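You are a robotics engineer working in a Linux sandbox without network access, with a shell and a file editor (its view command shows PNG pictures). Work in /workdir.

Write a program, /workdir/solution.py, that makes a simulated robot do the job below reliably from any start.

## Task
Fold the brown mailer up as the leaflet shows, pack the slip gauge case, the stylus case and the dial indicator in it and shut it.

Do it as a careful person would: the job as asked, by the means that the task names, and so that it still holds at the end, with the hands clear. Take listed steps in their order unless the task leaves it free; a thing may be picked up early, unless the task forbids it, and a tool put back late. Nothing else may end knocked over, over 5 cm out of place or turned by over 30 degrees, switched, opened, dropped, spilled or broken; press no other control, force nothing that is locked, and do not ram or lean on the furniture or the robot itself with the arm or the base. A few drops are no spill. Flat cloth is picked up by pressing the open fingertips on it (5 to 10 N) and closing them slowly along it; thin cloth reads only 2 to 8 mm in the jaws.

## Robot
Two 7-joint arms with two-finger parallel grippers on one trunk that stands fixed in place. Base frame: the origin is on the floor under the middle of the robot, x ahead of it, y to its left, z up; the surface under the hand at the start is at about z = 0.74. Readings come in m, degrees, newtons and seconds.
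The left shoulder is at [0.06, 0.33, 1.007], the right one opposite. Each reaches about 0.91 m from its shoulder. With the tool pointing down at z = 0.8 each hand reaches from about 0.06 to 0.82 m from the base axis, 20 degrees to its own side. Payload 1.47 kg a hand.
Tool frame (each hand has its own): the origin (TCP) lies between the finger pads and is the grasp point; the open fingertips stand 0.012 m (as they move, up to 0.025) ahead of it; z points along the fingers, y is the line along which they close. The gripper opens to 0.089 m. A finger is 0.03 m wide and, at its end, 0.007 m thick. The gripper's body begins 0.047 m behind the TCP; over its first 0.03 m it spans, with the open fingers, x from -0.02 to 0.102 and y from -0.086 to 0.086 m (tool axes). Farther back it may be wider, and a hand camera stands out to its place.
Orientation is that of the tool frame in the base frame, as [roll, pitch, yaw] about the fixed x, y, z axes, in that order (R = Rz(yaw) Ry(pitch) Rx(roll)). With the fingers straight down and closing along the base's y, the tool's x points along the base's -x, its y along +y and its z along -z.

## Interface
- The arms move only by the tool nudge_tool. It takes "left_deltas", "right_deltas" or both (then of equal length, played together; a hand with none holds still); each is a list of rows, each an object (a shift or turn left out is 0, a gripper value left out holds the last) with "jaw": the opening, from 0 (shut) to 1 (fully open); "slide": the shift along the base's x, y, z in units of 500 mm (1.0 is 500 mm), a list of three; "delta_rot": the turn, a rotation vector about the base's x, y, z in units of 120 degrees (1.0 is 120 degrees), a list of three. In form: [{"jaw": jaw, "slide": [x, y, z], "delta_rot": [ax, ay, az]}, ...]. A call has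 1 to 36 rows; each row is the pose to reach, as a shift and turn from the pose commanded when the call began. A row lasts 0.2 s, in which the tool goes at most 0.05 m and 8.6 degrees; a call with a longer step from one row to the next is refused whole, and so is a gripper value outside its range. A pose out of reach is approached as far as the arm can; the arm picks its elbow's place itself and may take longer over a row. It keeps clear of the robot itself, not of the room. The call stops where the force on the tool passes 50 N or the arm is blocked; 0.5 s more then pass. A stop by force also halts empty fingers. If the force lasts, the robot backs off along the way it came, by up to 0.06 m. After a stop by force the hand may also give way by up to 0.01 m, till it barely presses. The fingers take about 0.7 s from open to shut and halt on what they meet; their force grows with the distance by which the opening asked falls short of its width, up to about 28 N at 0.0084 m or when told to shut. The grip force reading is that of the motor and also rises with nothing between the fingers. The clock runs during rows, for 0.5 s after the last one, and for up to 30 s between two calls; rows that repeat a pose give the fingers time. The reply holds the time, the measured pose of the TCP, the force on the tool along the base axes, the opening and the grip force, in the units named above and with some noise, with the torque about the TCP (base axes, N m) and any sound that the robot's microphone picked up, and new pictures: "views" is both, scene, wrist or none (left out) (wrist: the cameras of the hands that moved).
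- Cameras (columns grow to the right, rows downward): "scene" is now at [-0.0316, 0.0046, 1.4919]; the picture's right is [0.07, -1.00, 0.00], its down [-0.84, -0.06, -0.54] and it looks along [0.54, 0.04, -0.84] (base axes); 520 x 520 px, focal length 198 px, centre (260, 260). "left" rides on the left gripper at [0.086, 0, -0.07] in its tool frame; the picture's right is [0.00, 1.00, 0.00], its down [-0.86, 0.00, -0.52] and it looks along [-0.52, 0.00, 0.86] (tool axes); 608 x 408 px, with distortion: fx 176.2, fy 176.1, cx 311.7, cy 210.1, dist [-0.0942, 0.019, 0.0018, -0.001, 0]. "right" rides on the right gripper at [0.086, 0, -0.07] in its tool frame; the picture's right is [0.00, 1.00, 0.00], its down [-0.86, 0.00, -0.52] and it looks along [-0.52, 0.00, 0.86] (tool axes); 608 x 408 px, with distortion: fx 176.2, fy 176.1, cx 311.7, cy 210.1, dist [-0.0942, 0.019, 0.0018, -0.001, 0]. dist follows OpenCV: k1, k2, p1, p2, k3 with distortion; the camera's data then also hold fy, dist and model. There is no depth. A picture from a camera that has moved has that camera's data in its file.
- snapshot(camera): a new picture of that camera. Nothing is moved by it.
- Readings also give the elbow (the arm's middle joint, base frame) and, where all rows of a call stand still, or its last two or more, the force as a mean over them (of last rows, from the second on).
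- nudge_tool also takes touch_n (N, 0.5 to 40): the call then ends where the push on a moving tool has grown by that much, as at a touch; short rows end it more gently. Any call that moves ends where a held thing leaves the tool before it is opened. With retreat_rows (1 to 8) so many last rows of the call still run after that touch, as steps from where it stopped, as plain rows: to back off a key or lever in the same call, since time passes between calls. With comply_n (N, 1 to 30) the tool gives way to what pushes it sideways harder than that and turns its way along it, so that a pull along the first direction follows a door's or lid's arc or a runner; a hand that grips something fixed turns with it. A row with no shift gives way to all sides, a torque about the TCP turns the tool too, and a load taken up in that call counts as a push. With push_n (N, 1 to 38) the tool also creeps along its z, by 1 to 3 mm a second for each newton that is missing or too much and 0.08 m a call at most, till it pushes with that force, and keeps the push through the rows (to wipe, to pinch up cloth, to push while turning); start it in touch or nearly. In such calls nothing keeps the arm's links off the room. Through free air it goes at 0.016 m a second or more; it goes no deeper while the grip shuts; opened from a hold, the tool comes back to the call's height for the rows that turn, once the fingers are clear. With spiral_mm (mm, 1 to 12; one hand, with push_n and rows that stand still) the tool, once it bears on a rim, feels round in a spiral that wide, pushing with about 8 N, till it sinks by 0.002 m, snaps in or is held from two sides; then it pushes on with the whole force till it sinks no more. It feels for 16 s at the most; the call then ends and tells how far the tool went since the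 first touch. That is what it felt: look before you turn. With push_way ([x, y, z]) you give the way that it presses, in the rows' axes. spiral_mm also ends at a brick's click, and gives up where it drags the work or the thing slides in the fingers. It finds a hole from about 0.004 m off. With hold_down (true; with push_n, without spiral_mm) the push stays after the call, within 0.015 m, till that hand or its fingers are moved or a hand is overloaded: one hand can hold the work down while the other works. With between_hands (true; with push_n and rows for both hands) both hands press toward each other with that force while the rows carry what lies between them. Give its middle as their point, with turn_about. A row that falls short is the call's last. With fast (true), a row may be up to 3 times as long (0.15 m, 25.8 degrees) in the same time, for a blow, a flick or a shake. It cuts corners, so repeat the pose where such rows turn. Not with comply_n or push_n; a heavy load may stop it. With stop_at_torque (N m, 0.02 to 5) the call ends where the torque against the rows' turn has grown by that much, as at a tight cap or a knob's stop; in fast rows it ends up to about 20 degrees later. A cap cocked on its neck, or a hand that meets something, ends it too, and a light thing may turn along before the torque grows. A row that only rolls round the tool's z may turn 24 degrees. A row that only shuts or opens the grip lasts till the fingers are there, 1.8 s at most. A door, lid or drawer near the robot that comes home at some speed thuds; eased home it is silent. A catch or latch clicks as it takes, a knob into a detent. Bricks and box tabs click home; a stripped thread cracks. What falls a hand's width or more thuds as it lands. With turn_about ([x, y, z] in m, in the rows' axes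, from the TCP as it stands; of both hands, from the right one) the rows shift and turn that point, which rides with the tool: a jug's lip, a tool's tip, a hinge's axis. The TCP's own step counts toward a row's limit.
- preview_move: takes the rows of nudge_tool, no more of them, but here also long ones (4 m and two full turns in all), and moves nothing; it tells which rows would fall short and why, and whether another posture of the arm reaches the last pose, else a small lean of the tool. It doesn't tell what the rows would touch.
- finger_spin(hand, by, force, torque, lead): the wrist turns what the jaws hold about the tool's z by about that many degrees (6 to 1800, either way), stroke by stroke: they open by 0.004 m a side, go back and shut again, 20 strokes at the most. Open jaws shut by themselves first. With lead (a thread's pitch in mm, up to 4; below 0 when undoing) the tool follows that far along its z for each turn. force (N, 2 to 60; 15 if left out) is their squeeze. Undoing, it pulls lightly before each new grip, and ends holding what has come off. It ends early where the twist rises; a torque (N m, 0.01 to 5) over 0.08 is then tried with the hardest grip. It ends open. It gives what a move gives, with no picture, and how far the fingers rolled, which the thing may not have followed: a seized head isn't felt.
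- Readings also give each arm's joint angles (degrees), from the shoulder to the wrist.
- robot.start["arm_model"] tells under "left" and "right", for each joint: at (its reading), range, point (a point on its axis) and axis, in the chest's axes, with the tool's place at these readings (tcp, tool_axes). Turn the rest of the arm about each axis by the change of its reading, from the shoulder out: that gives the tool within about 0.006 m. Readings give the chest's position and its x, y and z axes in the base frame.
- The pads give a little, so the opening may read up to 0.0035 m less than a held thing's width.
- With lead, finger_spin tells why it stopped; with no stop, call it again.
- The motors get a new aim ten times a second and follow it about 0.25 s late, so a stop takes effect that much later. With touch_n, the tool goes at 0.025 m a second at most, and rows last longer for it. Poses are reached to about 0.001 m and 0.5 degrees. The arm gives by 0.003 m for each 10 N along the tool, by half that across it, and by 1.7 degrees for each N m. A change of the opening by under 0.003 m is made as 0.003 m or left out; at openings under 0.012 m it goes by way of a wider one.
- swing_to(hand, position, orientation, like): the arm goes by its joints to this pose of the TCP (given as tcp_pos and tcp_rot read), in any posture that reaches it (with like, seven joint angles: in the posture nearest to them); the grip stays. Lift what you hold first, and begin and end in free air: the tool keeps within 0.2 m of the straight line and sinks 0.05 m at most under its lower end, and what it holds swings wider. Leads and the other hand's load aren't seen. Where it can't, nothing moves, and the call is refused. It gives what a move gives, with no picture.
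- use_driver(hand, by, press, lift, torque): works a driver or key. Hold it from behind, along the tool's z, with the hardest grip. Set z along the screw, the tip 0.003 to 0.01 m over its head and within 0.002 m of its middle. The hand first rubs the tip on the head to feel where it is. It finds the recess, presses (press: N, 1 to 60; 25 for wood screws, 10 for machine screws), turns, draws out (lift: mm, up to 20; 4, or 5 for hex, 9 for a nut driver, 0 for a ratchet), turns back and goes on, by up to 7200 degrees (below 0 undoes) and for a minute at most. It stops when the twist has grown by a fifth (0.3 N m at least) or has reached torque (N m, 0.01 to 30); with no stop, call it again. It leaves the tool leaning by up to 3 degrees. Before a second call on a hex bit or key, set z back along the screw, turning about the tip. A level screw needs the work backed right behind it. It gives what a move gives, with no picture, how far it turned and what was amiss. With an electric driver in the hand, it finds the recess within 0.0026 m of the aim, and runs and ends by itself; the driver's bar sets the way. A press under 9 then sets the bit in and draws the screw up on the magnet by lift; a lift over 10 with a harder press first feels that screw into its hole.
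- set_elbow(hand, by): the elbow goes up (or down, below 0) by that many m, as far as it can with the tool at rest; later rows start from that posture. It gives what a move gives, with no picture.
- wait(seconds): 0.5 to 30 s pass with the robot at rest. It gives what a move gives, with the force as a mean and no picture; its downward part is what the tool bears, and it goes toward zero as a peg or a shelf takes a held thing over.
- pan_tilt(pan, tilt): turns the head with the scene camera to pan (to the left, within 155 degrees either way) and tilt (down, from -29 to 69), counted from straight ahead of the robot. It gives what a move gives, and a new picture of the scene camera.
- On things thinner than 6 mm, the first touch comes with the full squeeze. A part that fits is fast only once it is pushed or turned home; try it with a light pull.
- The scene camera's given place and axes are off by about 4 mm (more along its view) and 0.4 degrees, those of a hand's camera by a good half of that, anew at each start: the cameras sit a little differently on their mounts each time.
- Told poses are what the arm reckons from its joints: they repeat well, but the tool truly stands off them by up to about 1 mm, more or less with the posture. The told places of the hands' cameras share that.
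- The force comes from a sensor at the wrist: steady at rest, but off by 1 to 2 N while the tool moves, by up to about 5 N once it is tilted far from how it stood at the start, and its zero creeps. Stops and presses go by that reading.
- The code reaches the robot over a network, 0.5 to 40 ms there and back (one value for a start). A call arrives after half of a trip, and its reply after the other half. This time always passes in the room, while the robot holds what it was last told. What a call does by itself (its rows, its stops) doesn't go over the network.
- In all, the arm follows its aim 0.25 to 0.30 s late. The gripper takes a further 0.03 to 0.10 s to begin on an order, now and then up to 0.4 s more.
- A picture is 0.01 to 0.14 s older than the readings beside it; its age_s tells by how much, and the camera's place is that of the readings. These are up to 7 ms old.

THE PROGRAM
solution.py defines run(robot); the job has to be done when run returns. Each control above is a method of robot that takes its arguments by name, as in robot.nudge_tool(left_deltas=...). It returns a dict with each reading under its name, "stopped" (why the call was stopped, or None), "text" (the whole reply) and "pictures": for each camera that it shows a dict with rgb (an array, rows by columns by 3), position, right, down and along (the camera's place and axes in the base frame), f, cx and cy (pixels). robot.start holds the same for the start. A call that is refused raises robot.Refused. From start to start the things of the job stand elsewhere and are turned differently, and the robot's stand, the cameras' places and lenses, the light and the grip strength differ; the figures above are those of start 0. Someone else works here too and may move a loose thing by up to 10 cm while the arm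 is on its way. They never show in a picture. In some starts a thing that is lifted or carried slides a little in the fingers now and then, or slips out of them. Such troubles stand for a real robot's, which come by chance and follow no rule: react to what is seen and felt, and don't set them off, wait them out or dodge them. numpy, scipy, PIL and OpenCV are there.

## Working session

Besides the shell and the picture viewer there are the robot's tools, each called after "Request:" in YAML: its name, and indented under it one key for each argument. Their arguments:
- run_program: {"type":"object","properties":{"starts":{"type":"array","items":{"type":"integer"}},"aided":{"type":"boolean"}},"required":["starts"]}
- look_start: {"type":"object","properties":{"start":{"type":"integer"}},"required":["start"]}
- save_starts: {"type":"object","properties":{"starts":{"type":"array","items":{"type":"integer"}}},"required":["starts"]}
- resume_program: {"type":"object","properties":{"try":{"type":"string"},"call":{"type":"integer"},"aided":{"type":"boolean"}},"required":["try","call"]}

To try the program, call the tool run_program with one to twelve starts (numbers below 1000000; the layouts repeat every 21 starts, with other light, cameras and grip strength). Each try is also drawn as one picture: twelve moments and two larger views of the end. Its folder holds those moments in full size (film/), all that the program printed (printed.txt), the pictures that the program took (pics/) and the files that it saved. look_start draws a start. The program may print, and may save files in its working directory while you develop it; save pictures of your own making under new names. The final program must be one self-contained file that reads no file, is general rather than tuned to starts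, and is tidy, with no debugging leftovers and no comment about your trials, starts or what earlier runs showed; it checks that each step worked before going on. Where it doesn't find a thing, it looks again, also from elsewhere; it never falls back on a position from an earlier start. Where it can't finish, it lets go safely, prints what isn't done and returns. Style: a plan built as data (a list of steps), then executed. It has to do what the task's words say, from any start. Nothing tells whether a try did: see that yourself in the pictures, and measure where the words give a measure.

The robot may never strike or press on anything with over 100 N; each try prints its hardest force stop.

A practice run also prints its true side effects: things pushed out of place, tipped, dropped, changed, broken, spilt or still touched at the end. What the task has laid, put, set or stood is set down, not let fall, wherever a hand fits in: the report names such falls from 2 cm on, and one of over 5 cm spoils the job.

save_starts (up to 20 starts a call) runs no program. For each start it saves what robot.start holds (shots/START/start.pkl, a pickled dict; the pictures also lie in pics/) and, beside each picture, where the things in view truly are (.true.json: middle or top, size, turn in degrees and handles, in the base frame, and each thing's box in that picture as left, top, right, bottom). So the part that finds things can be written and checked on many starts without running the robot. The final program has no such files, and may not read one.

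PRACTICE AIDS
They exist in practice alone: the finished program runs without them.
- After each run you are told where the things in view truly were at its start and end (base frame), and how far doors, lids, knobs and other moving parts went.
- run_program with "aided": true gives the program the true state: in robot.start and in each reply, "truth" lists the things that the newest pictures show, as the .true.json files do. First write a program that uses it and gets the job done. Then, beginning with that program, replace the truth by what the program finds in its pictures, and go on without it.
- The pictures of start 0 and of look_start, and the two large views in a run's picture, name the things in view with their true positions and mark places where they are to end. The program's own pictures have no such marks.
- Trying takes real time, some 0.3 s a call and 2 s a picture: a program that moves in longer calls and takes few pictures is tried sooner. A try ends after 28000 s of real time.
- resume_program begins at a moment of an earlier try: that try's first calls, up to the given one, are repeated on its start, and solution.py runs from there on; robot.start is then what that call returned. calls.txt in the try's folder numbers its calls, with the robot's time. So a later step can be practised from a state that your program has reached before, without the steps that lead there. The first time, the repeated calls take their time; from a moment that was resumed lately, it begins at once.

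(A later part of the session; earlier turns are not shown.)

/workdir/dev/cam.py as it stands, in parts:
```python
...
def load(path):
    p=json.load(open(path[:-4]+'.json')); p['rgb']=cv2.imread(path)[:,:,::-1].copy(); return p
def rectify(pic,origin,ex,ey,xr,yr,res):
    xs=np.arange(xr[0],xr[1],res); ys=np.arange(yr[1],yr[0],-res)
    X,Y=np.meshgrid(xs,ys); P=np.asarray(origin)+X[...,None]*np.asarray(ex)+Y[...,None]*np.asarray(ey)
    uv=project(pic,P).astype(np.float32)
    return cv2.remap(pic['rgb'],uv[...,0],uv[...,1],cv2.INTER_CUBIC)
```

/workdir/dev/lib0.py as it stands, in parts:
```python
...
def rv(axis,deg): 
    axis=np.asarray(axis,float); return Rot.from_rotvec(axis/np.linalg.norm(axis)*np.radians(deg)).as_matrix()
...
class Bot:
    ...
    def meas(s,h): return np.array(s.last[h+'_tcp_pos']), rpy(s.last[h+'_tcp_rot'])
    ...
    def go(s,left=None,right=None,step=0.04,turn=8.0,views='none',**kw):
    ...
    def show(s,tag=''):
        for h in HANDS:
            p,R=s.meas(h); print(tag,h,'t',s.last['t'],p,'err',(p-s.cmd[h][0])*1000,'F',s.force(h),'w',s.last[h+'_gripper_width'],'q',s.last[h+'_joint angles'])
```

Request:
run_program:
  starts: [0]

```text
start 0: the program ran to its end; ended at 28 s after 15 calls; force stops 0; side effects: none; picture: runs/002_start0/film.png
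truly, at the start (base frame, m): brown mailer middle [0.456, -0.012, 0.741], turned -80.0 degrees; slip gauge case middle [0.395, -0.264, 0.749], turned -12.0 degrees; brown mailer inside top [0.46, -0.012, 0.743], turned -80.0 degrees; stylus case middle [0.587, -0.245, 0.748], turned 27.0 degrees; dial indicator middle [0.487, 0.352, 0.748], turned 144.0 degrees; brown mailer left wall top middle [0.426, 0.152, 0.741], turned to 0.0 degrees (shut 90.0, open 0.0); brown mailer left inner wall middle [0.42, 0.187, 0.741], turned to 0.0 degrees (shut 90.0, open 0.0); brown mailer left outer wall middle [0.432, 0.117, 0.741], turned to 0.0 degrees (shut 90.0, open 0.0); brown mailer left back ear middle [0.525, 0.125, 0.741], turned to 0.0 degrees (shut 90.0, open 0.0); brown mailer right front ear middle [0.386, -0.149, 0.741], turned to -0.0 degrees (shut 90.0, open 0.0); brown mailer left front ear middle [0.343, 0.092, 0.741], turned to -0.0 degrees (shut 90.0, open 0.0); brown mailer right inner wall middle [0.492, -0.211, 0.741], turned to 0.0 degrees (shut 90.0, open 0.0); brown mailer right wall top middle [0.485, -0.176, 0.741], turned to 0.0 degrees (shut 90.0, open 0.0); brown mailer right outer wall middle [0.479, -0.141, 0.741], turned to 0.0 degrees (shut 90.0, open 0.0); brown mailer left lid wing middle [0.62, 0.131, 0.741], turned to 0.0 degrees (shut 90.0, open 0.0); brown mailer back wall middle [0.548, 0.005, 0.741], turned to -0.0 degrees (shut 90.0, open 0.0)
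truly, at the end (base frame, m): brown mailer middle [0.456, -0.012, 0.741], turned -80.0 degrees; slip gauge case middle [0.395, -0.264, 0.749], turned -12.0 degrees; brown mailer inside top [0.46, -0.012, 0.743], turned -80.0 degrees; stylus case middle [0.587, -0.245, 0.748], turned 27.0 degrees; dial indicator middle [0.487, 0.352, 0.748], turned 144.0 degrees; brown mailer right front ear middle [0.386, -0.149, 0.741], turned to -0.0 degrees (shut 90.0, open 0.0); brown mailer right outer wall middle [0.479, -0.141, 0.741], turned to 0.0 degrees (shut 90.0, open 0.0); brown mailer right wall top middle [0.485, -0.176, 0.741], turned to 0.0 degrees (shut 90.0, open 0.0); brown mailer front wall middle [0.363, -0.029, 0.741], turned to 0.0 degrees (shut 90.0, open 0.0); brown mailer right inner wall middle [0.492, -0.211, 0.741], turned to 0.0 degrees (shut 90.0, open 0.0); brown mailer right back ear middle [0.569, -0.116, 0.741], turned to 0.0 degrees (shut 90.0, open 0.0); brown mailer back wall middle [0.548, 0.005, 0.741], turned to -0.0 degrees (shut 90.0, open 0.0); brown mailer left inner wall middle [0.42, 0.187, 0.741], turned to 0.0 degrees (shut 90.0, open 0.0); brown mailer left wall top middle [0.426, 0.152, 0.741], turned to 0.0 degrees (shut 90.0, open 0.0); brown mailer left front ear middle [0.343, 0.092, 0.741], turned to -0.0 degrees (shut 90.0, open 0.0); brown mailer left back ear middle [0.525, 0.125, 0.741], turned to 0.0 degrees (shut 90.0, open 0.0)
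truly, parts that move: brown mailer left wall top turns from 90 (shut) to 0 (open) degrees: 0 at the start, 0 to 0 on the way, 0 at the end; brown mailer left inner wall turns from 90 (shut) to 0 (open) degrees: 0 at the start, 0 to 0 on the way, 0 at the end; brown mailer left outer wall turns from 90 (shut) to 0 (open) degrees: 0 at the start, 0 to 0 on the way, 0 at the end; brown mailer left back ear turns from 90 (shut) to 0 (open) degrees: 0 at the start, 0 to 0 on the way, 0 at the end; brown mailer right front ear turns from 90 (shut) to 0 (open) degrees: -0 at the start, -0 to -0 on the way, -0 at the end; brown mailer left front ear turns from 90 (shut) to 0 (open) degrees: -0 at the start, -0 to -0 on the way, -0 at the end; brown mailer right inner wall turns from 90 (shut) to 0 (open) degrees: 0 at the start, 0 to 0 on the way, 0 at the end; brown mailer right wall top turns from 90 (shut) to 0 (open) degrees: 0 at the start, 0 to 0 on the way, 0 at the end
7  0.7] w 0.0888 q [98.7, -60.5, -122.4, 102.8, -142.7, 3.5, -97.9]
 right t 14.2 [ 0.4123 -0.2104  1.063 ] err [-0.3 -0.3 -0.1] F [ 0.  -0.2 -0.2] w 0.0888 q [79.3, -33.4, -45.8, 120.7, -23.4, 84.5, -139.0]
 left t 16.2 [0.66   0.4505 0.8297] err [ 0.   0.5 -0.3] F [-0.1 -0.6  0.5] w 0.0888 q [99.7, -60.2, -114.0, 116.7, -147.0, 20.2, -89.8]
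 right t 16.2 [ 0.4123 -0.2103  1.063 ] err [-0.3 -0.2 -0.1] F [-0.2  0.1 -0.1] w 0.0888 q [79.3, -33.4, -45.8, 120.7, -23.3, 84.5, -139.0]
 left t 17.5 [0.6599 0.33   0.8299] err [-0.1  0.  -0.1] F [ 0.2 -0.6  0.6] w 0.0888 q [109.0, -60.0, -109.4, 124.9, -145.6, 36.7, -82.8]
 right t 17.5 [ 0.4123 -0.2105  1.063 ] err [-0.3 -0.4 -0.1] F [-0.5  0.  -0.1] w 0.0888 q [79.3, -33.4, -45.8, 120.7, -23.3, 84.5, -139.0]
 left t 21.5 [0.5001 0.1506 0.8495] err [ 0.1  0.6 -0.5] F [ 0.   0.  -0.3] w 0.0888 q [133.1, -33.4, -105.3, 122.6, -40.3, 55.3, -119.4]
 right t 21.5 [ 0.55   -0.16    0.8505] err [0.  0.  0.5] F [0.2 0.1 0.3] w 0.0888 q [146.6, -30.8, -121.5, 113.2, -32.4, 54.5, -148.6]
 left t 23.8 [0.4208 0.1194 0.7995] err [ 0.8 -0.6 -0.5] F [-0.2  0.2  0. ] w 0.0888 q [134.5, -30.5, -104.9, 136.5, -44.5, 44.5, -107.9]
 right t 23.8 [ 0.68   -0.1009  0.8006] err [ 0.  -0.9  0.6] F [-0.3 -0.2 -0.2] w 0.0888 q [168.7, -62.3, -125.8, 70.9, -49.7, 70.3, -146.9]
 left t 26.6 [0.5003 0.3492 0.8002] err [ 0.3 -0.8  0.2] F [-0.3  0.2  0.1] w 0.0888 q [105.8, -35.7, -107.1, 131.2, -48.2, 48.4, -138.3]
 right t 26.6 [ 0.4201 -0.1204  0.8005] err [ 0.1 -0.4  0.5] F [-0.2 -0.3 -0.1] w 0.0888 q [132.7, -33.3, -102.8, 136.4, -47.6, 46.5, -125.5]
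t: 28.0
left_tcp_pos: [0.5003, 0.3493, 0.8002]
left_tcp_rot: [-180.0, 0.0, -170.1]
left_contact_force: [-0.3, 0.1, 0.1]
left_mean force: [-0.28, 0.13, 0.12]
left_ft_torque: [-0.02, -0.06, 0.01]
left_gripper_width: 0.0
left_gripper_force: 22.5
left_joint angles: [105.8, -35.7, -107.1, 131.2, -48.2, 48.4, -138.3]
left_elbow: [0.158, 0.4931, 1.2359]
right_tcp_pos: [0.4201, -0.1204, 0.8006]
right_tcp_rot: [-179.9, 0.0, -170.0]
right_contact_force: [-0.3, -0.5, -0.2]
right_mean force: [-0.32, -0.31, -0.18]
right_ft_torque: [0.07, -0.04, 0.01]
right_gripper_width: 0.0888
right_gripper_force: 0.1
right_joint angles: [132.7, -33.3, -102.8, 136.4, -47.6, 46.5, -125.5]
right_elbow: [0.2129, -0.4211, 1.2458]
left joints allow a turn about the tool's z of: [40.0, -340.0]
chest position: [0.0002, -0.0002, 1.0071]
chest axes: [[1.0, 0.0, 0.0], [0.0, 1.0, 0.0], [0.0, 0.0, 1.0]]
head pan, tilt: [3.8, 57.1]
```

```bash
cd /workdir; ls runs/002_start0 runs/002_start0/*/; cat runs/002_start0/calls.txt | cut -c1-200; python3 -c "
from PIL import Image
import glob
fs=sorted(glob.glob('/workdir/runs/002_start0/pics/*left.png'))[:12]
W=Image.new('RGB',(608*3,408*4))
for i,f in enumerate(fs): W.paste(Image.open(f).rotate(180),((i%3)*608,(i//3)*408))
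W.save('/tmp/all.png'); print(fs)
"
```

```text
runs/002_start0:
calls.txt
film
film.png
pics
printed.txt
solution.py

runs/002_start0/film/:
00_0s.png
01_6s.png
02_6s.png
03_11s.png
04_16s.png
05_22s.png
06_22s.png
07_24s.png
08_27s.png
09_28s.png
10_28s.png
11_28s.png

runs/002_start0/pics/:
000_left.json
000_left.png
000_right.json
000_right.png
000_scene.json
000_scene.png
001_left.json
001_left.png
002_left.json
002_left.png
003_left.json
003_left.png
005_left.json
005_left.png
006_left.json
006_left.png
007_left.json
007_left.png
009_left.json
009_left.png
010_left.json
010_left.png
011_left.json
011_left.png
013_left.json
013_left.png
015_left.json
015_left.png
015_right.json
015_right.png
015_scene.json
015_scene.png
016_left.json
016_left.png
016_right.json
016_right.png
016_scene.json
016_scene.png
017_left.json
017_left.png
017_right.json
017_right.png
017_scene.json
017_scene.png
018_left.json
018_left.png
018_scene.json
018_scene.png
1 2.3 s nudge_tool
2 4.2 s nudge_tool
3 5.6 s nudge_tool
4 7.6 s nudge_tool
5 9.5 s nudge_tool
6 10.9 s nudge_tool
7 12.2 s nudge_tool
8 14.2 s nudge_tool
9 16.2 s nudge_tool
10 17.5 s nudge_tool
11 19.5 s nudge_tool
12 21.5 s nudge_tool
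13 23.8 s nudge_tool
14 26.6 s nudge_tool
15 28.0 s nudge_tool
['/workdir/runs/002_start0/pics/000_left.png', '/workdir/runs/002_start0/pics/001_left.png', '/workdir/runs/002_start0/pics/002_left.png', '/workdir/runs/002_start0/pics/003_left.png', '/workdir/runs/002_start0/pics/005_left.png', '/workdir/runs/002_start0/pics/006_left.png', '/workdir/runs/002_start0/pics/007_left.png', '/workdir/runs/002_start0/pics/009_left.png', '/workdir/runs/002_start0/pics/010_left.png', '/workdir/runs/002_start0/pics/011_left.png', '/workdir/runs/002_start0/pics/013_left.png', '/workdir/runs/002_start0/pics/015_left.png']
```

View /tmp/all.png

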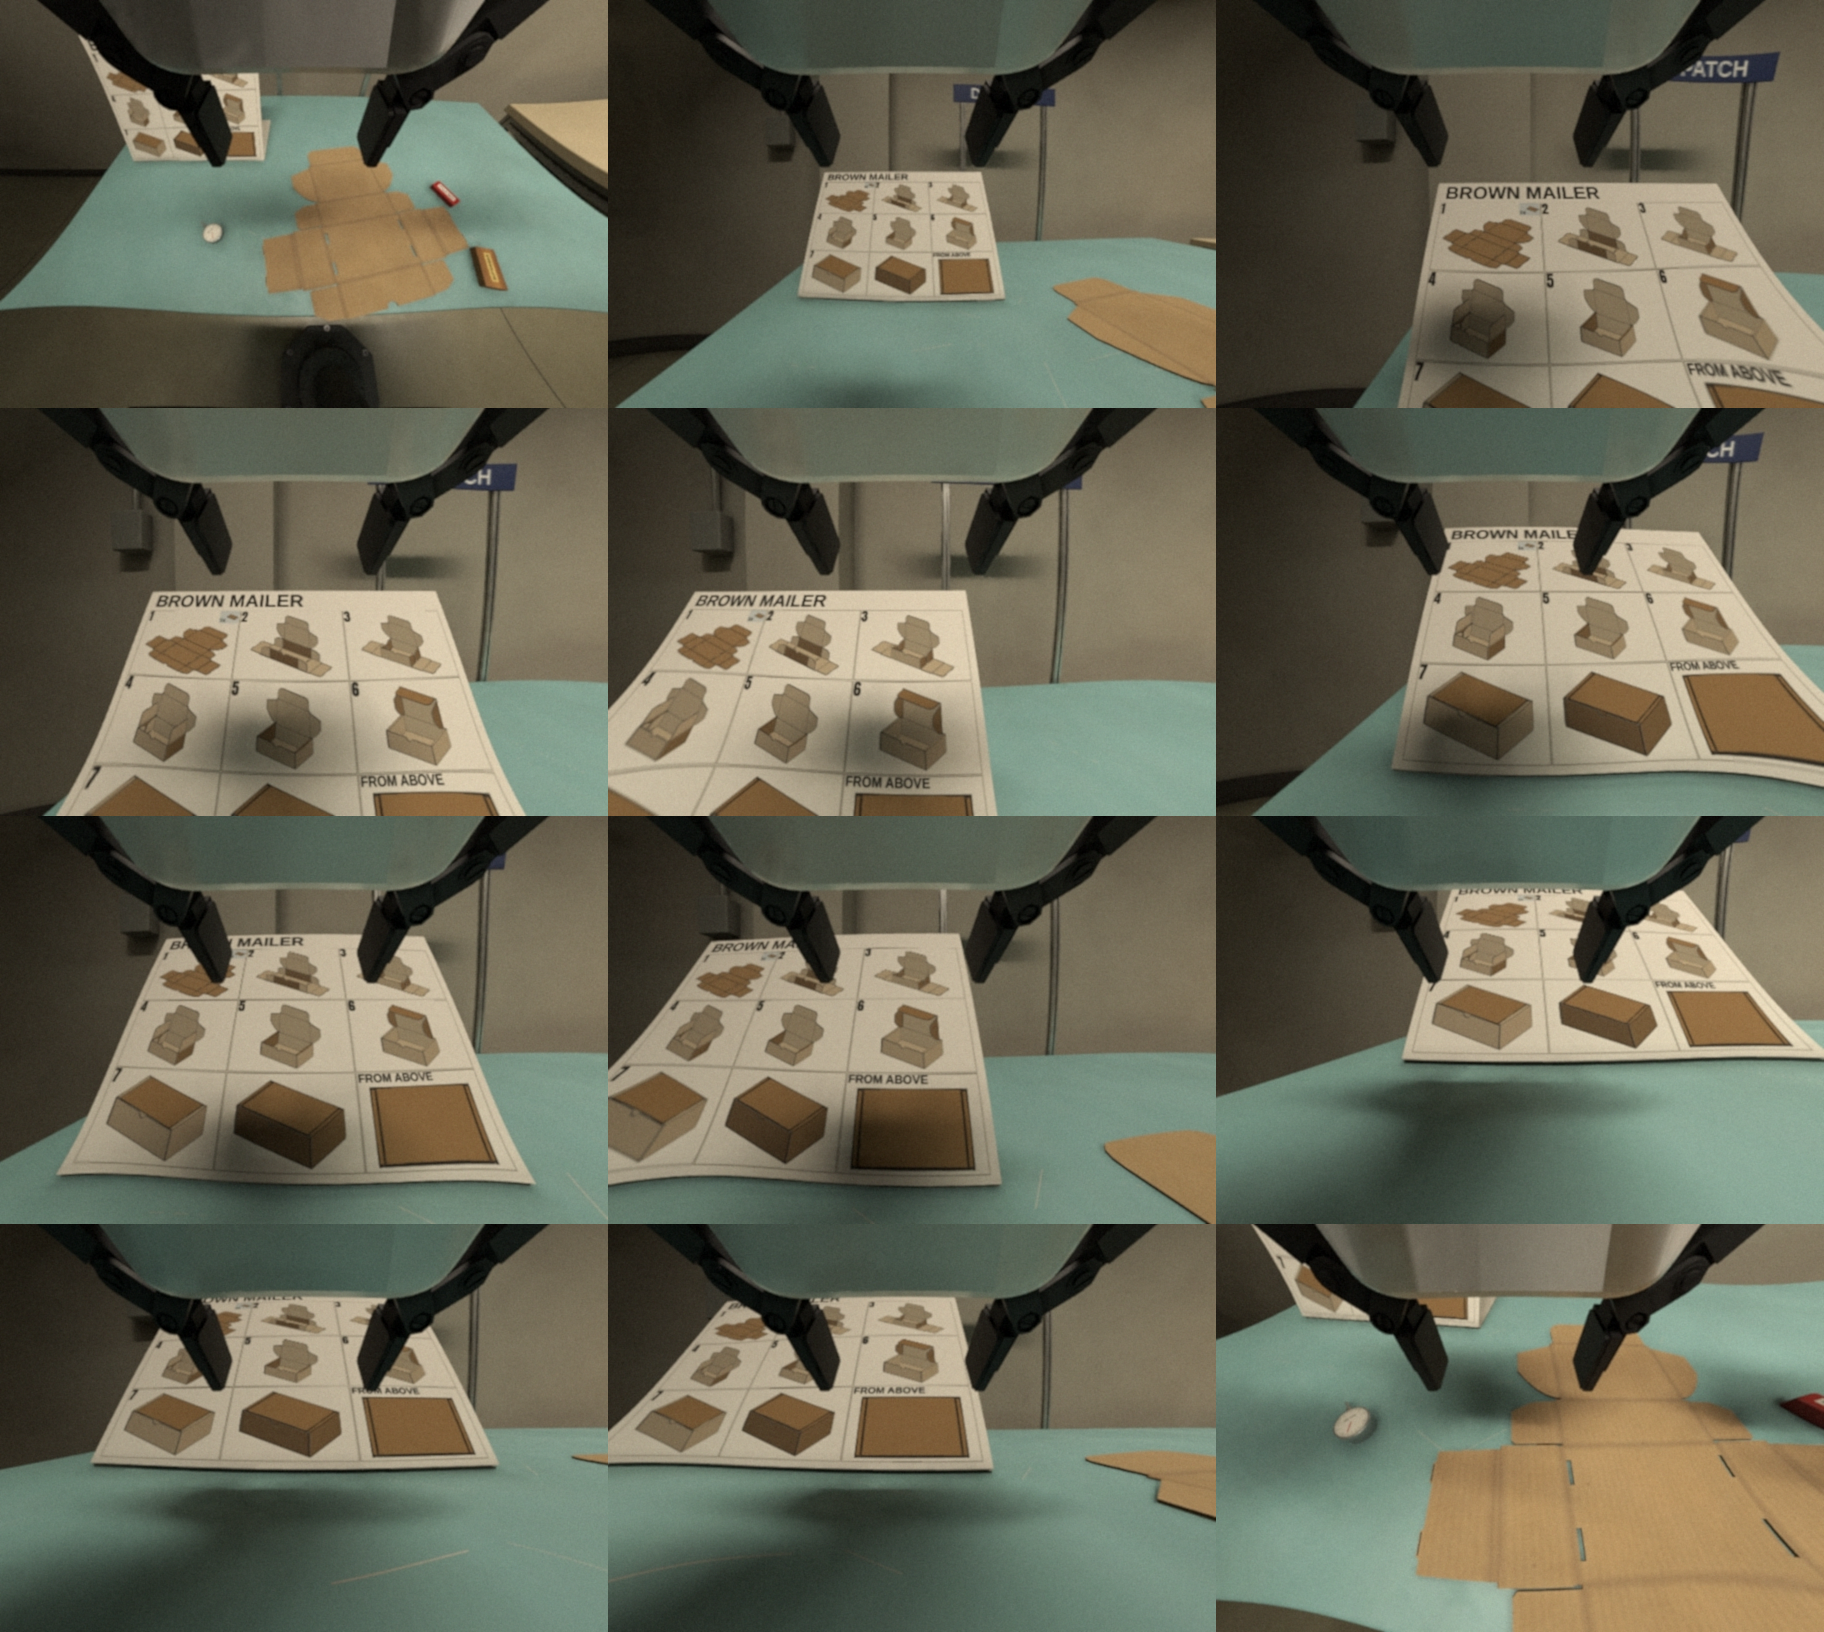

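View /workdir/runs/002_start0/film.png

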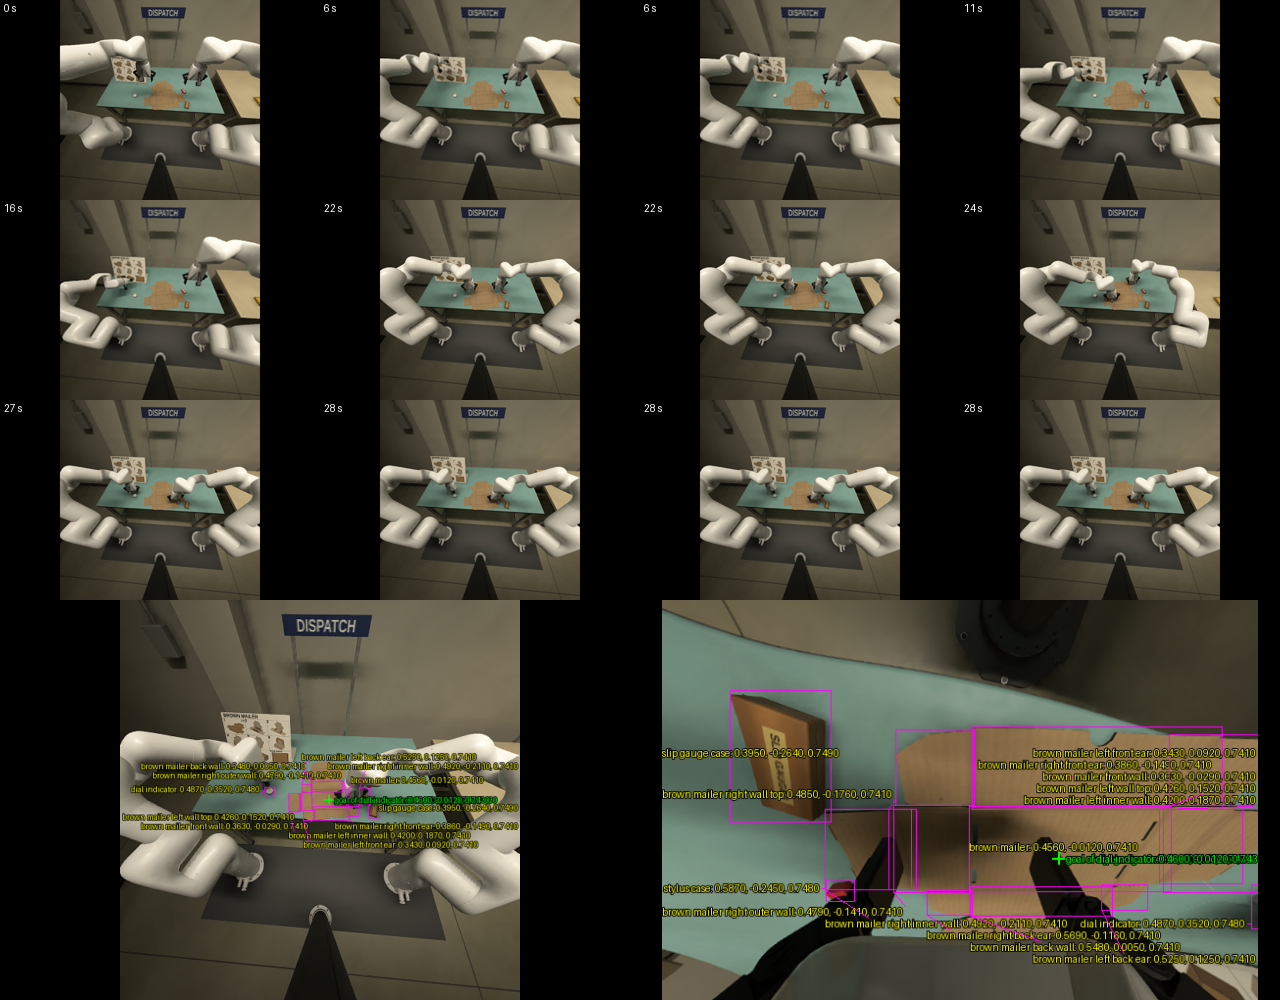

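```bash
cd /workdir/dev; python3 -c "
from cam import *
from PIL import Image
a=Image.open('../runs/002_start0/pics/003_left.png').rotate(180).crop((120,190,480,370)).resize((1800,900),Image.LANCZOS)
b=Image.open('../runs/002_start0/pics/007_left.png').rotate(180).crop((80,240,530,370)).resize((1800,520),Image.LANCZOS)
W=Image.new('RGB',(1800,1420)); W.paste(a,(0,0)); W.paste(b,(0,900)); W.save('/tmp/a.png')
import numpy as np
y=np.radians(-79.6); ex=np.array([np.cos(y),np.sin(y),0]); ey=np.array([-np.sin(y),np.cos(y),0]); o=np.array([0.456,-0.012,0.743])
ims=[]
for f in ['015_left','015_right','016_right','017_right']:
    p=load(f'../runs/002_start0/pics/{f}.png')
    im=rectify(p,o,ex,ey,(-0.25,0.25),(-0.14,0.32),0.0006)
    ims.append(im)
Image.fromarray(np.vstack([np.hstack(ims[:2]),np.hstack(ims[2:])])).save('/tmp/b.png')
"
```

```text
(no output)
```

View /tmp/a.png

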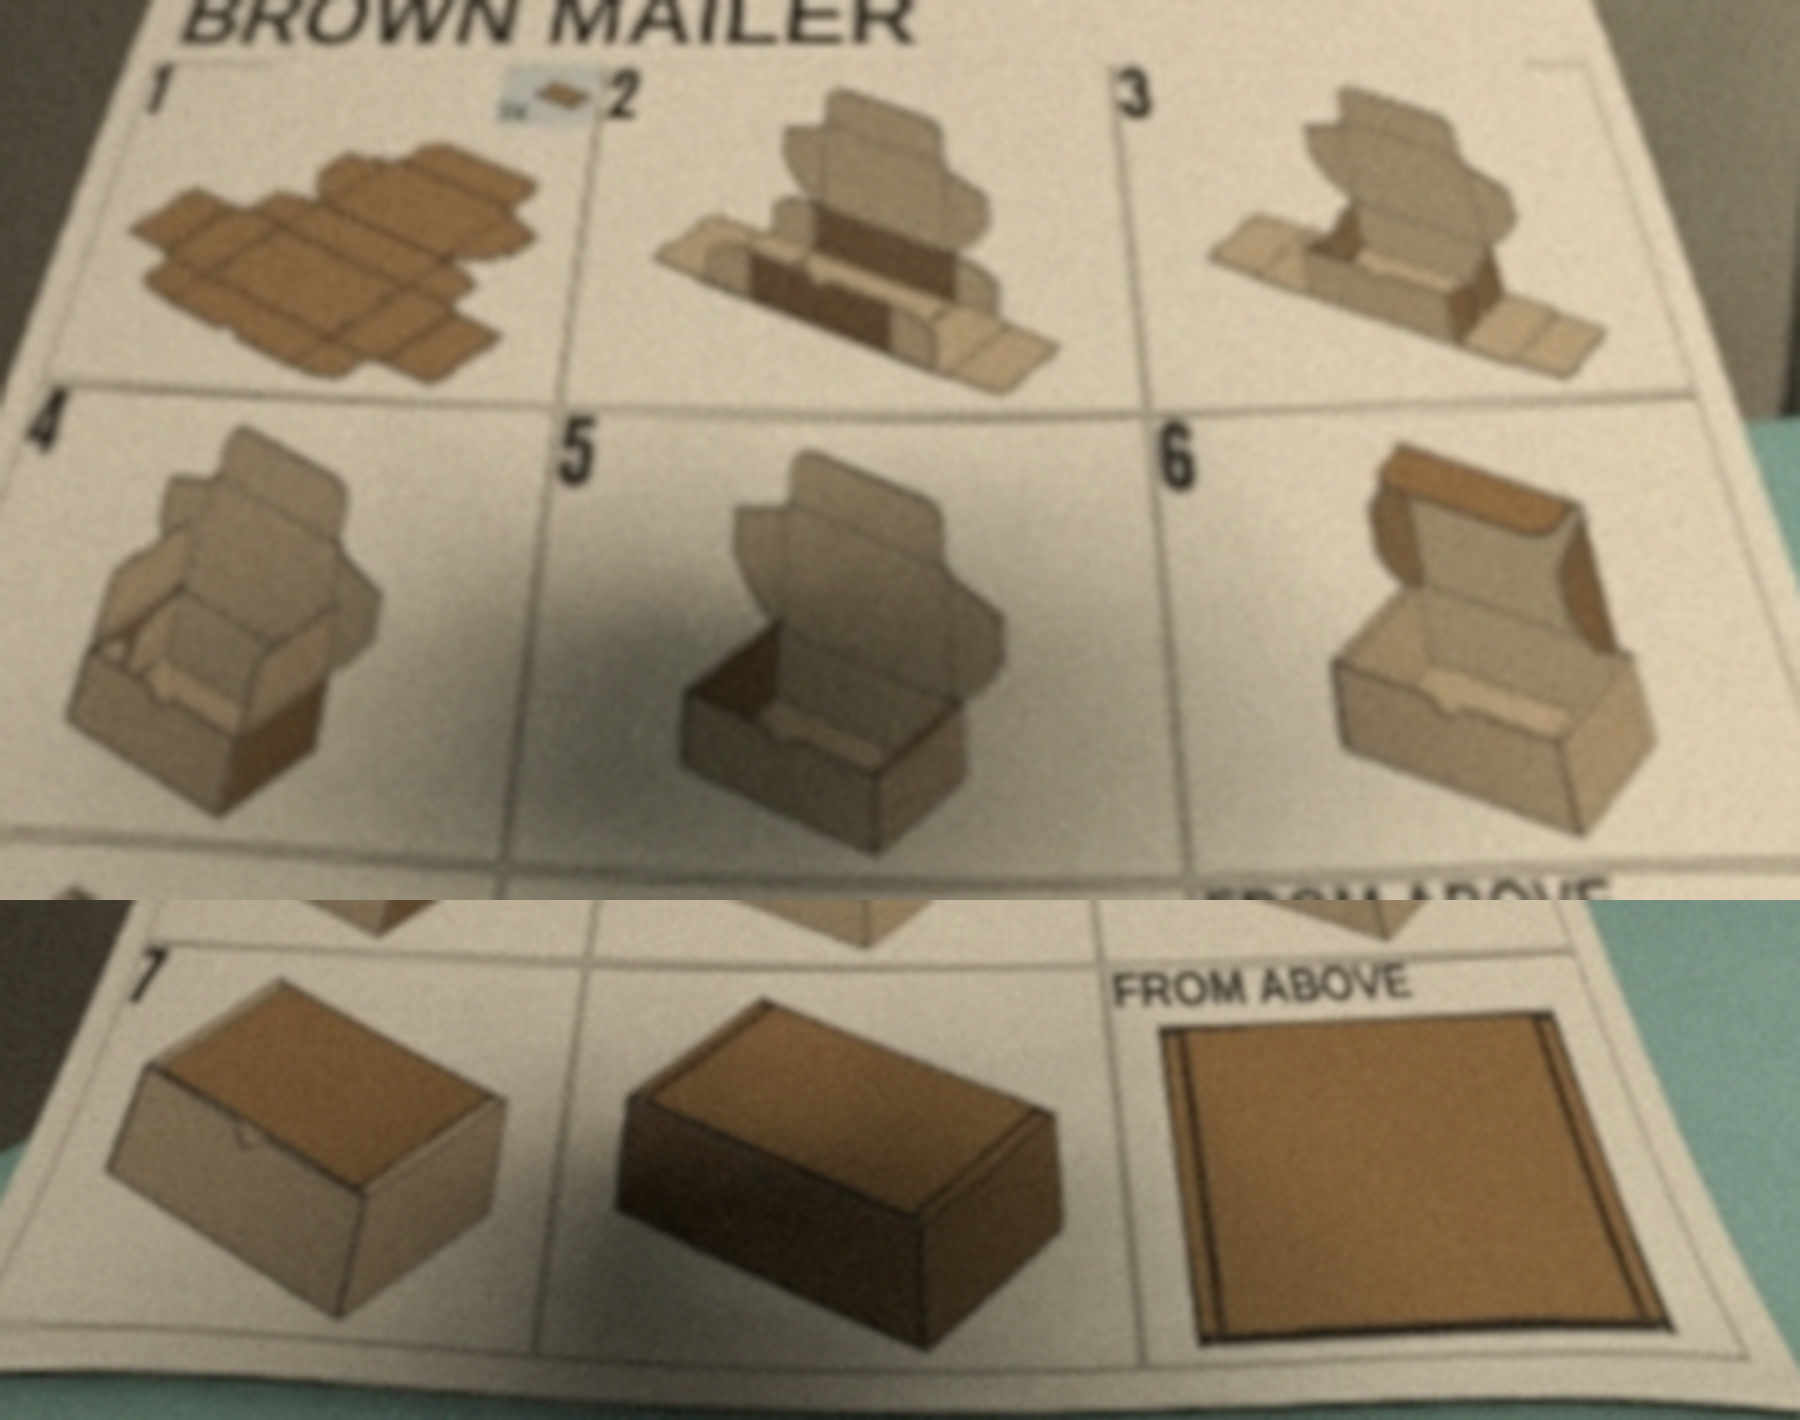

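View /tmp/b.png

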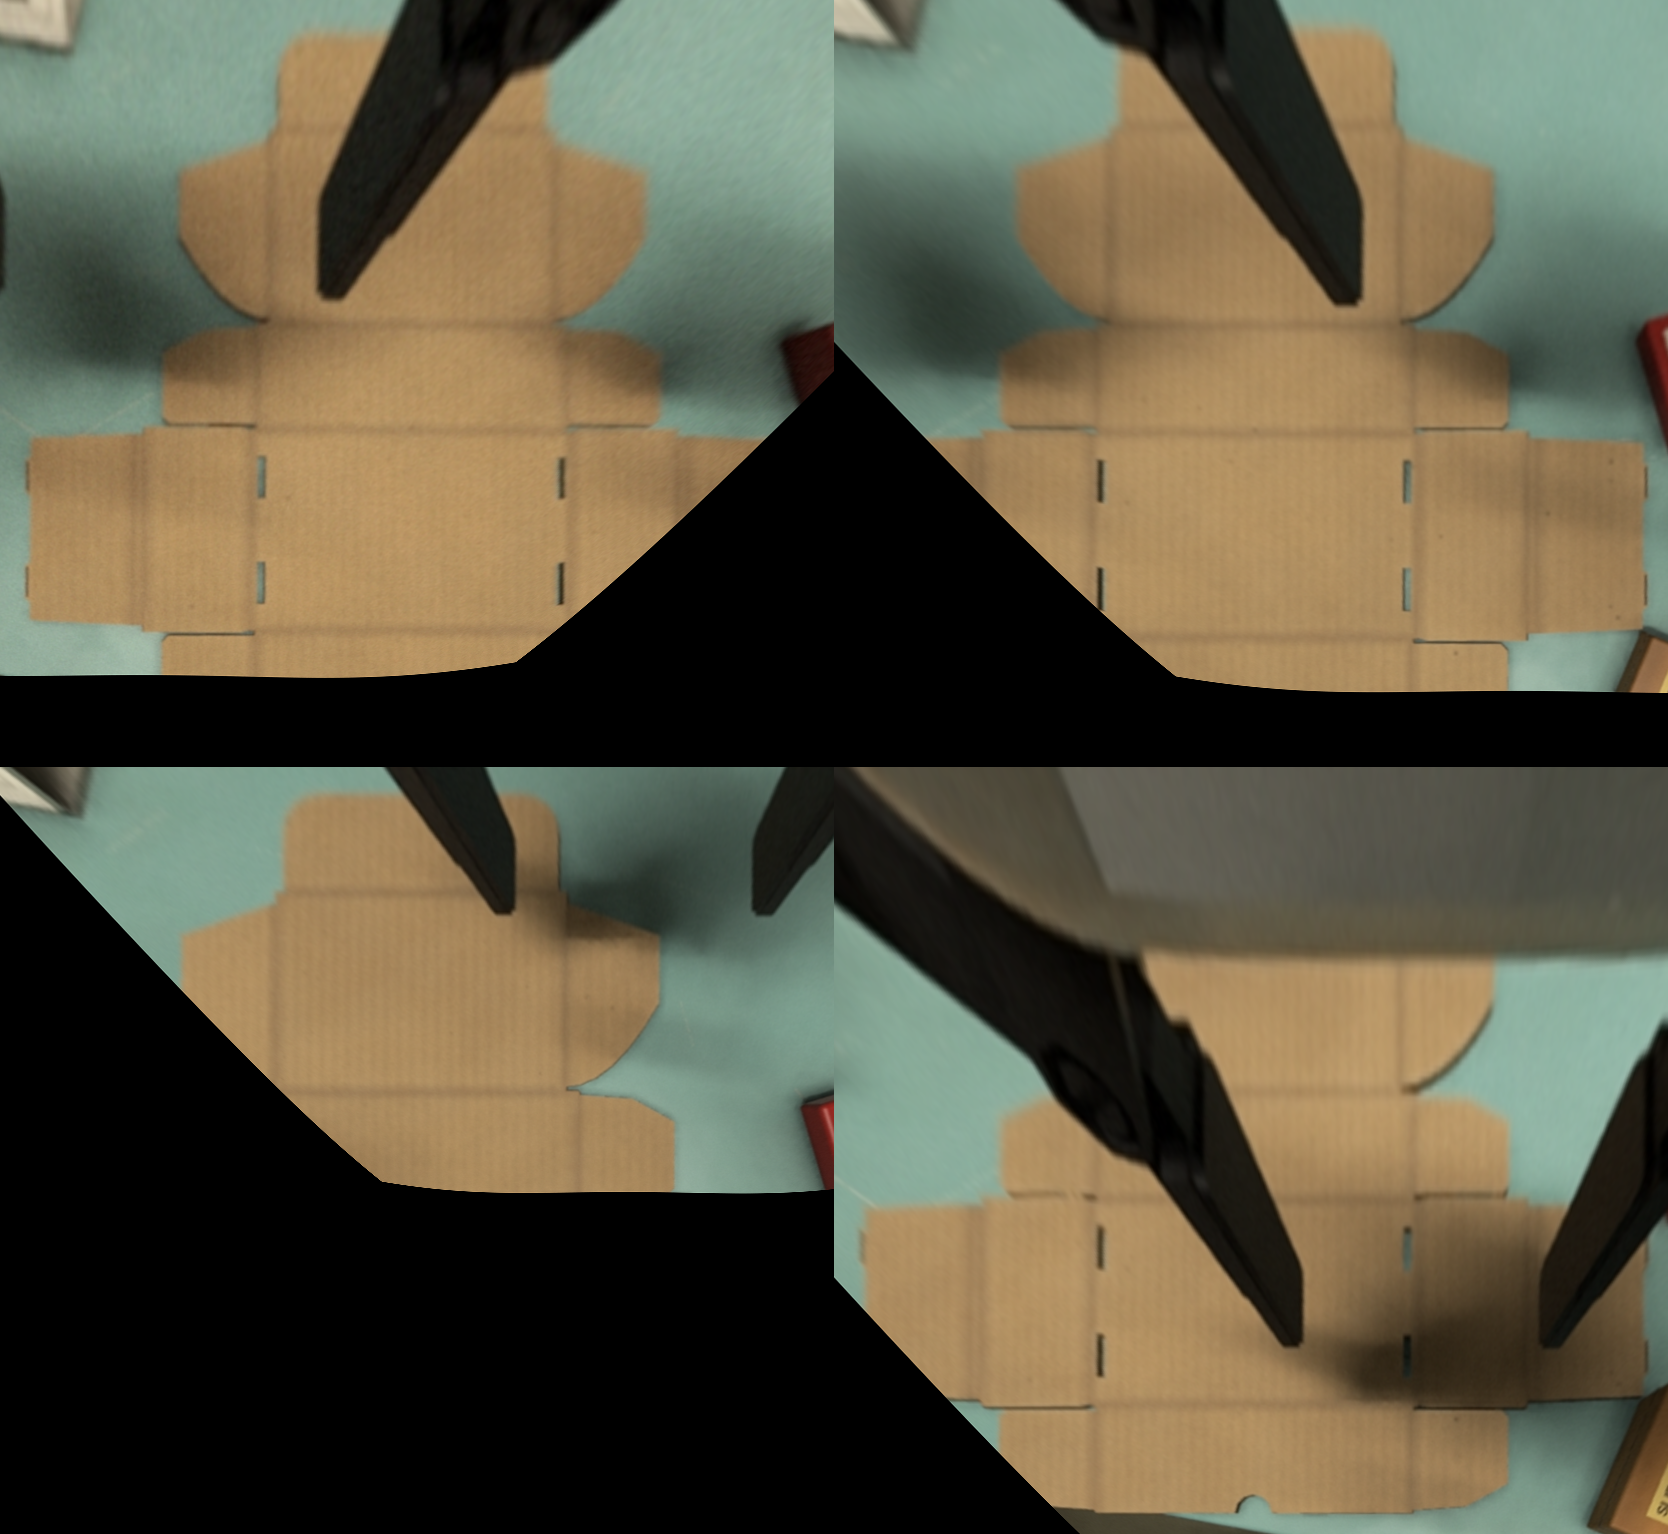

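```bash
cd /workdir/dev; cat >> lib0.py <<'EOF'
PARTS={'back wall':(0,94.2),'front wall':(0,-94),'left back ear':(-122.5,92.6),'left front ear':(-122.5,-92.6),'right back ear':(122.5,92.6),'right front ear':(122.5,-92.6),'left inner wall':(-202,0),'right inner wall':(202,0),'left lid wing':(-111.4,187.3),'right lid wing':(111.4,187.3),'left outer wall':(-131,0),'right outer wall':(131,0),'left wall top':(-166.8,0),'right wall top':(166.8,0),'lid':(0,186.6),'tuck flap':(0,275.3),'':(0,0)}
def things(rep):
    t=rep.get('truth')
    if t is None: return {}
    if isinstance(t,dict): t=t.get('things',t)
    return {x['name']:x for x in t}
def true_frame(rep):
    th=things(rep); A=[];B=[]
    for n,c in PARTS.items():
        k=('brown mailer '+n).strip()
        if k in th and abs(th[k].get('now',0))<1 and th[k]['centre'][2]<0.7425: A.append(np.array(c)/1000); B.append(th[k]['centre'][:2])
    m=th['brown mailer']
    if len(A)<3: return np.array([*m['centre'][:2],0.74]),m['yaw']
    A=np.array(A);B=np.array(B); a=A-A.mean(0); c=B-B.mean(0)
    y=np.arctan2((a[:,0]*c[:,1]-a[:,1]*c[:,0]).sum(),(a*c).sum()); R=rv([0,0,1],np.degrees(y))[:2,:2]
    return np.array([*(B.mean(0)-R@A.mean(0)),0.74]),np.degrees(y)
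def angles(rep,tag=''):
    th=things(rep); m=th.get('brown mailer',{})
    ab=lambda n:''.join(w[0] for w in n.split()[2:]) if 'lid'!=n[13:] else 'lid'
    print(tag,'t',rep['t'],m.get('centre'),m.get('yaw'),m.get('tilt'),' '.join(f"{ab(n)}={t['now']:.0f}" for n,t in sorted(th.items()) if 'now' in t and abs(t['now'])>0.4),flush=True)
def frame(z,x):
    z=np.asarray(z,float); z=z/np.linalg.norm(z); x=np.asarray(x,float); x=x-z*(x@z); x/=np.linalg.norm(x)
    return np.stack([x,np.cross(z,x),z],1)
EOF
cat > e2.py <<'EOF'
def run(robot):
    b=Bot(robot); print(str(robot.start.get('truth'))[:300])
    o,yaw=true_frame(robot.start); print(o,yaw); M=rv([0,0,1],yaw)
    def W(p,R,ahead=0.025):
        R=M@R; return o+M@np.array(p)/1000-R[:,2]*ahead,R
    # right hand holds the base
    Rr=frame([-0.4,0,-1],[1,0,0]); Rl=frame([0,0,-1],[0,-1,0])
    b.go(left=[(*W([-50,-140,60],Rl),0)],right=[(*W([70,10,60],Rr),0)]); b.show()
    b.go(left=[W([-50,-140,10],Rl)],right=[W([70,10,15],Rr)]); b.show()
    r=b.go(left=[W([-50,-150,10],Rl)])
    r=b.go(left=[W([-50,-150,-5],Rl)],touch_n=2,step=0.001); print(r['text'])
    r=robot.wait(seconds=1); b.last=r; b.show()
    zt=b.meas('left')[0][2]; print('tip ahead',zt-0.74)
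    r=b.go(right=[W([70,10,-5],Rr)],touch_n=8,step=0.001); print(r['text'][:100]); b.show()
    r=robot.wait(seconds=1); b.last=r; b.show()
    a=zt-0.74
    b.go(left=[W([-50,-150,0.7],Rl,a)]); b.show()
    r=b.go(left=[W([-50,-135,0.7],Rl,a)],touch_n=3,step=0.001,views='both'); b.show(); angles(r)
    y0=(M.T@(b.meas('left')[0]-o))[1]*1000; print('edge at',y0+15)
    rad=-61.5-(y0+15)
    for ang in (5,10,20,30,45):
        t=np.radians(ang)
        r=b.go(left=[W([-50,-61.5-rad*np.cos(t)-15+0.3,0.7+rad*np.sin(t)],Rl,a)],step=0.003,views='scene'); b.show(); angles(r,ang)
    for ang in (60,90,110,130,150):
        t=np.radians(ang); z=35
        y=-61.5-(z if ang<=90 else 50)/np.tan(t)-15-3
        if ang==60: z=46
        r=b.go(left=[W([-50,y,z if ang<=90 else 30],Rl,a)],step=0.005,views='scene'); b.show(); angles(r,ang)
        r=b.go(left=[W([-50,-150,z],Rl,a)],step=0.01,views='scene'); angles(r,'rel')
        if ang>=110: break
    r=robot.wait(seconds=10); r=robot.snapshot(camera='scene'); angles(r,'later')
    r=robot.snapshot(camera='left')
EOF
cat lib0.py e2.py > ../solution.py
```

```text
(no output)
```

Request:
run_program:
  starts: [17]
  aided: true

```text
start 17: the program crashed; ended at 55 s after 22 calls; force stops 0; side effects: none; picture: runs/003_start17/film.png
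truly, at the start (base frame, m): brown mailer middle [0.558, -0.029, 0.741], turned -78.0 degrees; slip gauge case middle [0.476, -0.322, 0.749], turned 85.0 degrees; brown mailer inside top [0.562, -0.028, 0.743], turned -78.0 degrees; stylus case middle [0.712, -0.361, 0.748], turned -52.0 degrees; dial indicator middle [0.614, 0.32, 0.748], turned 42.0 degrees; brown mailer left front ear middle [0.442, 0.072, 0.741], turned to -0.0 degrees (shut 90.0, open 0.0); brown mailer left inner wall middle [0.516, 0.169, 0.741], turned to 0.0 degrees (shut 90.0, open 0.0); brown mailer left wall top middle [0.523, 0.135, 0.741], turned to 0.0 degrees (shut 90.0, open 0.0); brown mailer left outer wall middle [0.531, 0.1, 0.741], turned to 0.0 degrees (shut 90.0, open 0.0); brown mailer right front ear middle [0.493, -0.168, 0.741], turned to -0.0 degrees (shut 90.0, open 0.0); brown mailer left back ear middle [0.623, 0.111, 0.741], turned to 0.0 degrees (shut 90.0, open 0.0); brown mailer front wall middle [0.466, -0.048, 0.741], turned to 0.0 degrees (shut 90.0, open 0.0); brown mailer right outer wall middle [0.586, -0.157, 0.741], turned to 0.0 degrees (shut 90.0, open 0.0); brown mailer right wall top middle [0.593, -0.192, 0.741], turned to 0.0 degrees (shut 90.0, open 0.0); brown mailer right inner wall middle [0.6, -0.226, 0.741], turned to 0.0 degrees (shut 90.0, open 0.0); brown mailer back wall middle [0.65, -0.009, 0.741], turned to -0.0 degrees (shut 90.0, open 0.0)
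truly, at the end (base frame, m): brown mailer middle [0.558, -0.029, 0.741], turned -78.0 degrees; slip gauge case middle [0.476, -0.322, 0.749], turned 85.0 degrees; brown mailer inside top [0.562, -0.028, 0.743], turned -78.0 degrees; stylus case middle [0.712, -0.361, 0.748], turned -52.0 degrees; dial indicator middle [0.614, 0.32, 0.748], turned 42.0 degrees; brown mailer right front ear middle [0.493, -0.168, 0.741], turned to -0.0 degrees (shut 90.0, open 0.0); brown mailer right outer wall middle [0.586, -0.157, 0.741], turned to 0.0 degrees (shut 90.0, open 0.0); brown mailer right wall top middle [0.593, -0.192, 0.741], turned to 0.0 degrees (shut 90.0, open 0.0); brown mailer front wall middle [0.466, -0.048, 0.741], turned to 0.0 degrees (shut 90.0, open 0.0); brown mailer right inner wall middle [0.6, -0.226, 0.741], turned to 0.0 degrees (shut 90.0, open 0.0); brown mailer right back ear middle [0.674, -0.129, 0.741], turned to 0.0 degrees (shut 90.0, open 0.0); brown mailer back wall middle [0.65, -0.009, 0.741], turned to -0.0 degrees (shut 90.0, open 0.0); brown mailer left front ear middle [0.442, 0.072, 0.741], turned to -0.0 degrees (shut 90.0, open 0.0); brown mailer left outer wall middle [0.531, 0.1, 0.741], turned to 0.0 degrees (shut 90.0, open 0.0); brown mailer left wall top middle [0.523, 0.135, 0.741], turned to 0.0 degrees (shut 90.0, open 0.0); brown mailer right lid wing middle [0.764, -0.098, 0.741], turned to 0.0 degrees (shut 90.0, open 0.0)
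truly, parts that move: brown mailer left front ear turns from 90 (shut) to 0 (open) degrees: -0 at the start, -0 to -0 on the way, -0 at the end; brown mailer left inner wall turns from 90 (shut) to 0 (open) degrees: 0 at the start, 0 to 0 on the way, 0 at the end; brown mailer left wall top turns from 90 (shut) to 0 (open) degrees: 0 at the start, 0 to 0 on the way, 0 at the end; brown mailer left outer wall turns from 90 (shut) to 0 (open) degrees: 0 at the start, 0 to 0 on the way, 0 at the end; brown mailer right front ear turns from 90 (shut) to 0 (open) degrees: -0 at the start, -0 to -0 on the way, -0 at the end; brown mailer left back ear turns from 90 (shut) to 0 (open) degrees: 0 at the start, 0 to 0 on the way, 0 at the end; brown mailer front wall turns from 90 (shut) to 0 (open) degrees: 0 at the start, 0 to 0 on the way, 0 at the end; brown mailer right outer wall turns from 90 (shut) to 0 (open) degrees: 0 at the start, 0 to 0 on the way, 0 at the end
5 [0.4495 0.0421 0.964 ] err [ 9.5843 44.7362 92.1978] F [ 0.  -0.1  0. ] w 0.0 q [50.1, 3.1, -13.8, 113.9, 0.5, 63.0, -135.6]
 right t 27.5 [ 0.5208 -0.1413  0.8869] err [-63.6067 -37.306  128.6881] F [ 0.  -0.2  0.2] w 0.0 q [131.4, -105.8, -65.8, 118.1, -89.0, 104.3, -175.6]
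30 t 27.5 [0.558, -0.029, 0.741] -78.0 0 
 left t 28.9 [0.4566 0.0429 0.9711] err [10.5912 44.2358 91.1783] F [ 0.   0.2 -0.3] w 0.0 q [49.6, 3.8, -14.0, 111.9, 0.7, 64.4, -136.3]
 right t 28.9 [ 0.5208 -0.1412  0.8869] err [-63.6067 -37.206  128.6881] F [ 0.  -0.2  0.2] w 0.0 q [131.4, -105.8, -65.8, 118.1, -88.9, 104.3, -175.6]
45 t 28.9 [0.558, -0.029, 0.741] -78.0 0 
 left t 30.2 [0.46   0.044  0.9892] err [ 9.8697 44.4561 91.7   ] F [ 0.1 -0.1 -0.2] w 0.0 q [49.2, 3.5, -13.9, 109.2, 0.6, 67.4, -136.6]
 right t 30.2 [ 0.5208 -0.1413  0.8869] err [-63.6067 -37.306  128.6881] F [ 0.  -0.3  0.2] w 0.0 q [131.4, -105.8, -65.8, 118.1, -88.9, 104.3, -175.6]
60 t 30.2 [0.558, -0.029, 0.741] -78.0 0 
rel t 32.0 [0.558, -0.029, 0.741] -78.0 0 
 left t 35.6 [0.48   0.048  0.9781] err [10.1075 44.2383 91.6   ] F [-0.1  0.   0. ] w 0.0 q [47.0, 6.6, -13.6, 107.3, 1.4, 66.2, -138.8]
 right t 35.6 [ 0.5208 -0.1413  0.8869] err [-63.6067 -37.306  128.6881] F [ 0.  -0.2  0.2] w 0.0 q [131.4, -105.8, -65.8, 118.1, -88.9, 104.3, -175.6]
90 t 35.6 [0.558, -0.029, 0.741] -78.0 0 
rel t 37.8 [0.558, -0.029, 0.741] -78.0 0 
 left t 41.9 [0.4976 0.0515 0.9732] err [ 9.9099 43.9397 91.7   ] F [-0.1  0.   0.1] w 0.0 q [49.5, 9.5, -18.2, 104.8, 3.0, 66.2, -141.3]
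 right t 41.9 [ 0.5208 -0.1413  0.887 ] err [-63.6067 -37.306  128.7881] F [ 0.1 -0.3  0.3] w 0.0 q [131.4, -105.7, -65.8, 118.1, -88.9, 104.3, -175.6]
110 t 41.9 [0.558, -0.029, 0.741] -78.0 0 
rel t 44.3 [0.558, -0.029, 0.741] -78.0 0 
Traceback (most recent call last):
  File "solution.py", line 106, in run
    r=robot.wait(seconds=10); r=robot.snapshot(camera='scene'); angles(r,'later')
                                                                ~~~~~~^^^^^^^^^^^
  File "solution.py", line 72, in angles
    print(tag,'t',rep['t'],m.get('centre'),m.get('yaw'),m.get('tilt'),' '.join(f"{ab(n)}={t['now']:.0f}" for n,t in sorted(th.items()) if 'now' in t and abs(t['now'])>0.4),flush=True)
                  ~~~^^^^^
KeyError: 't'
```

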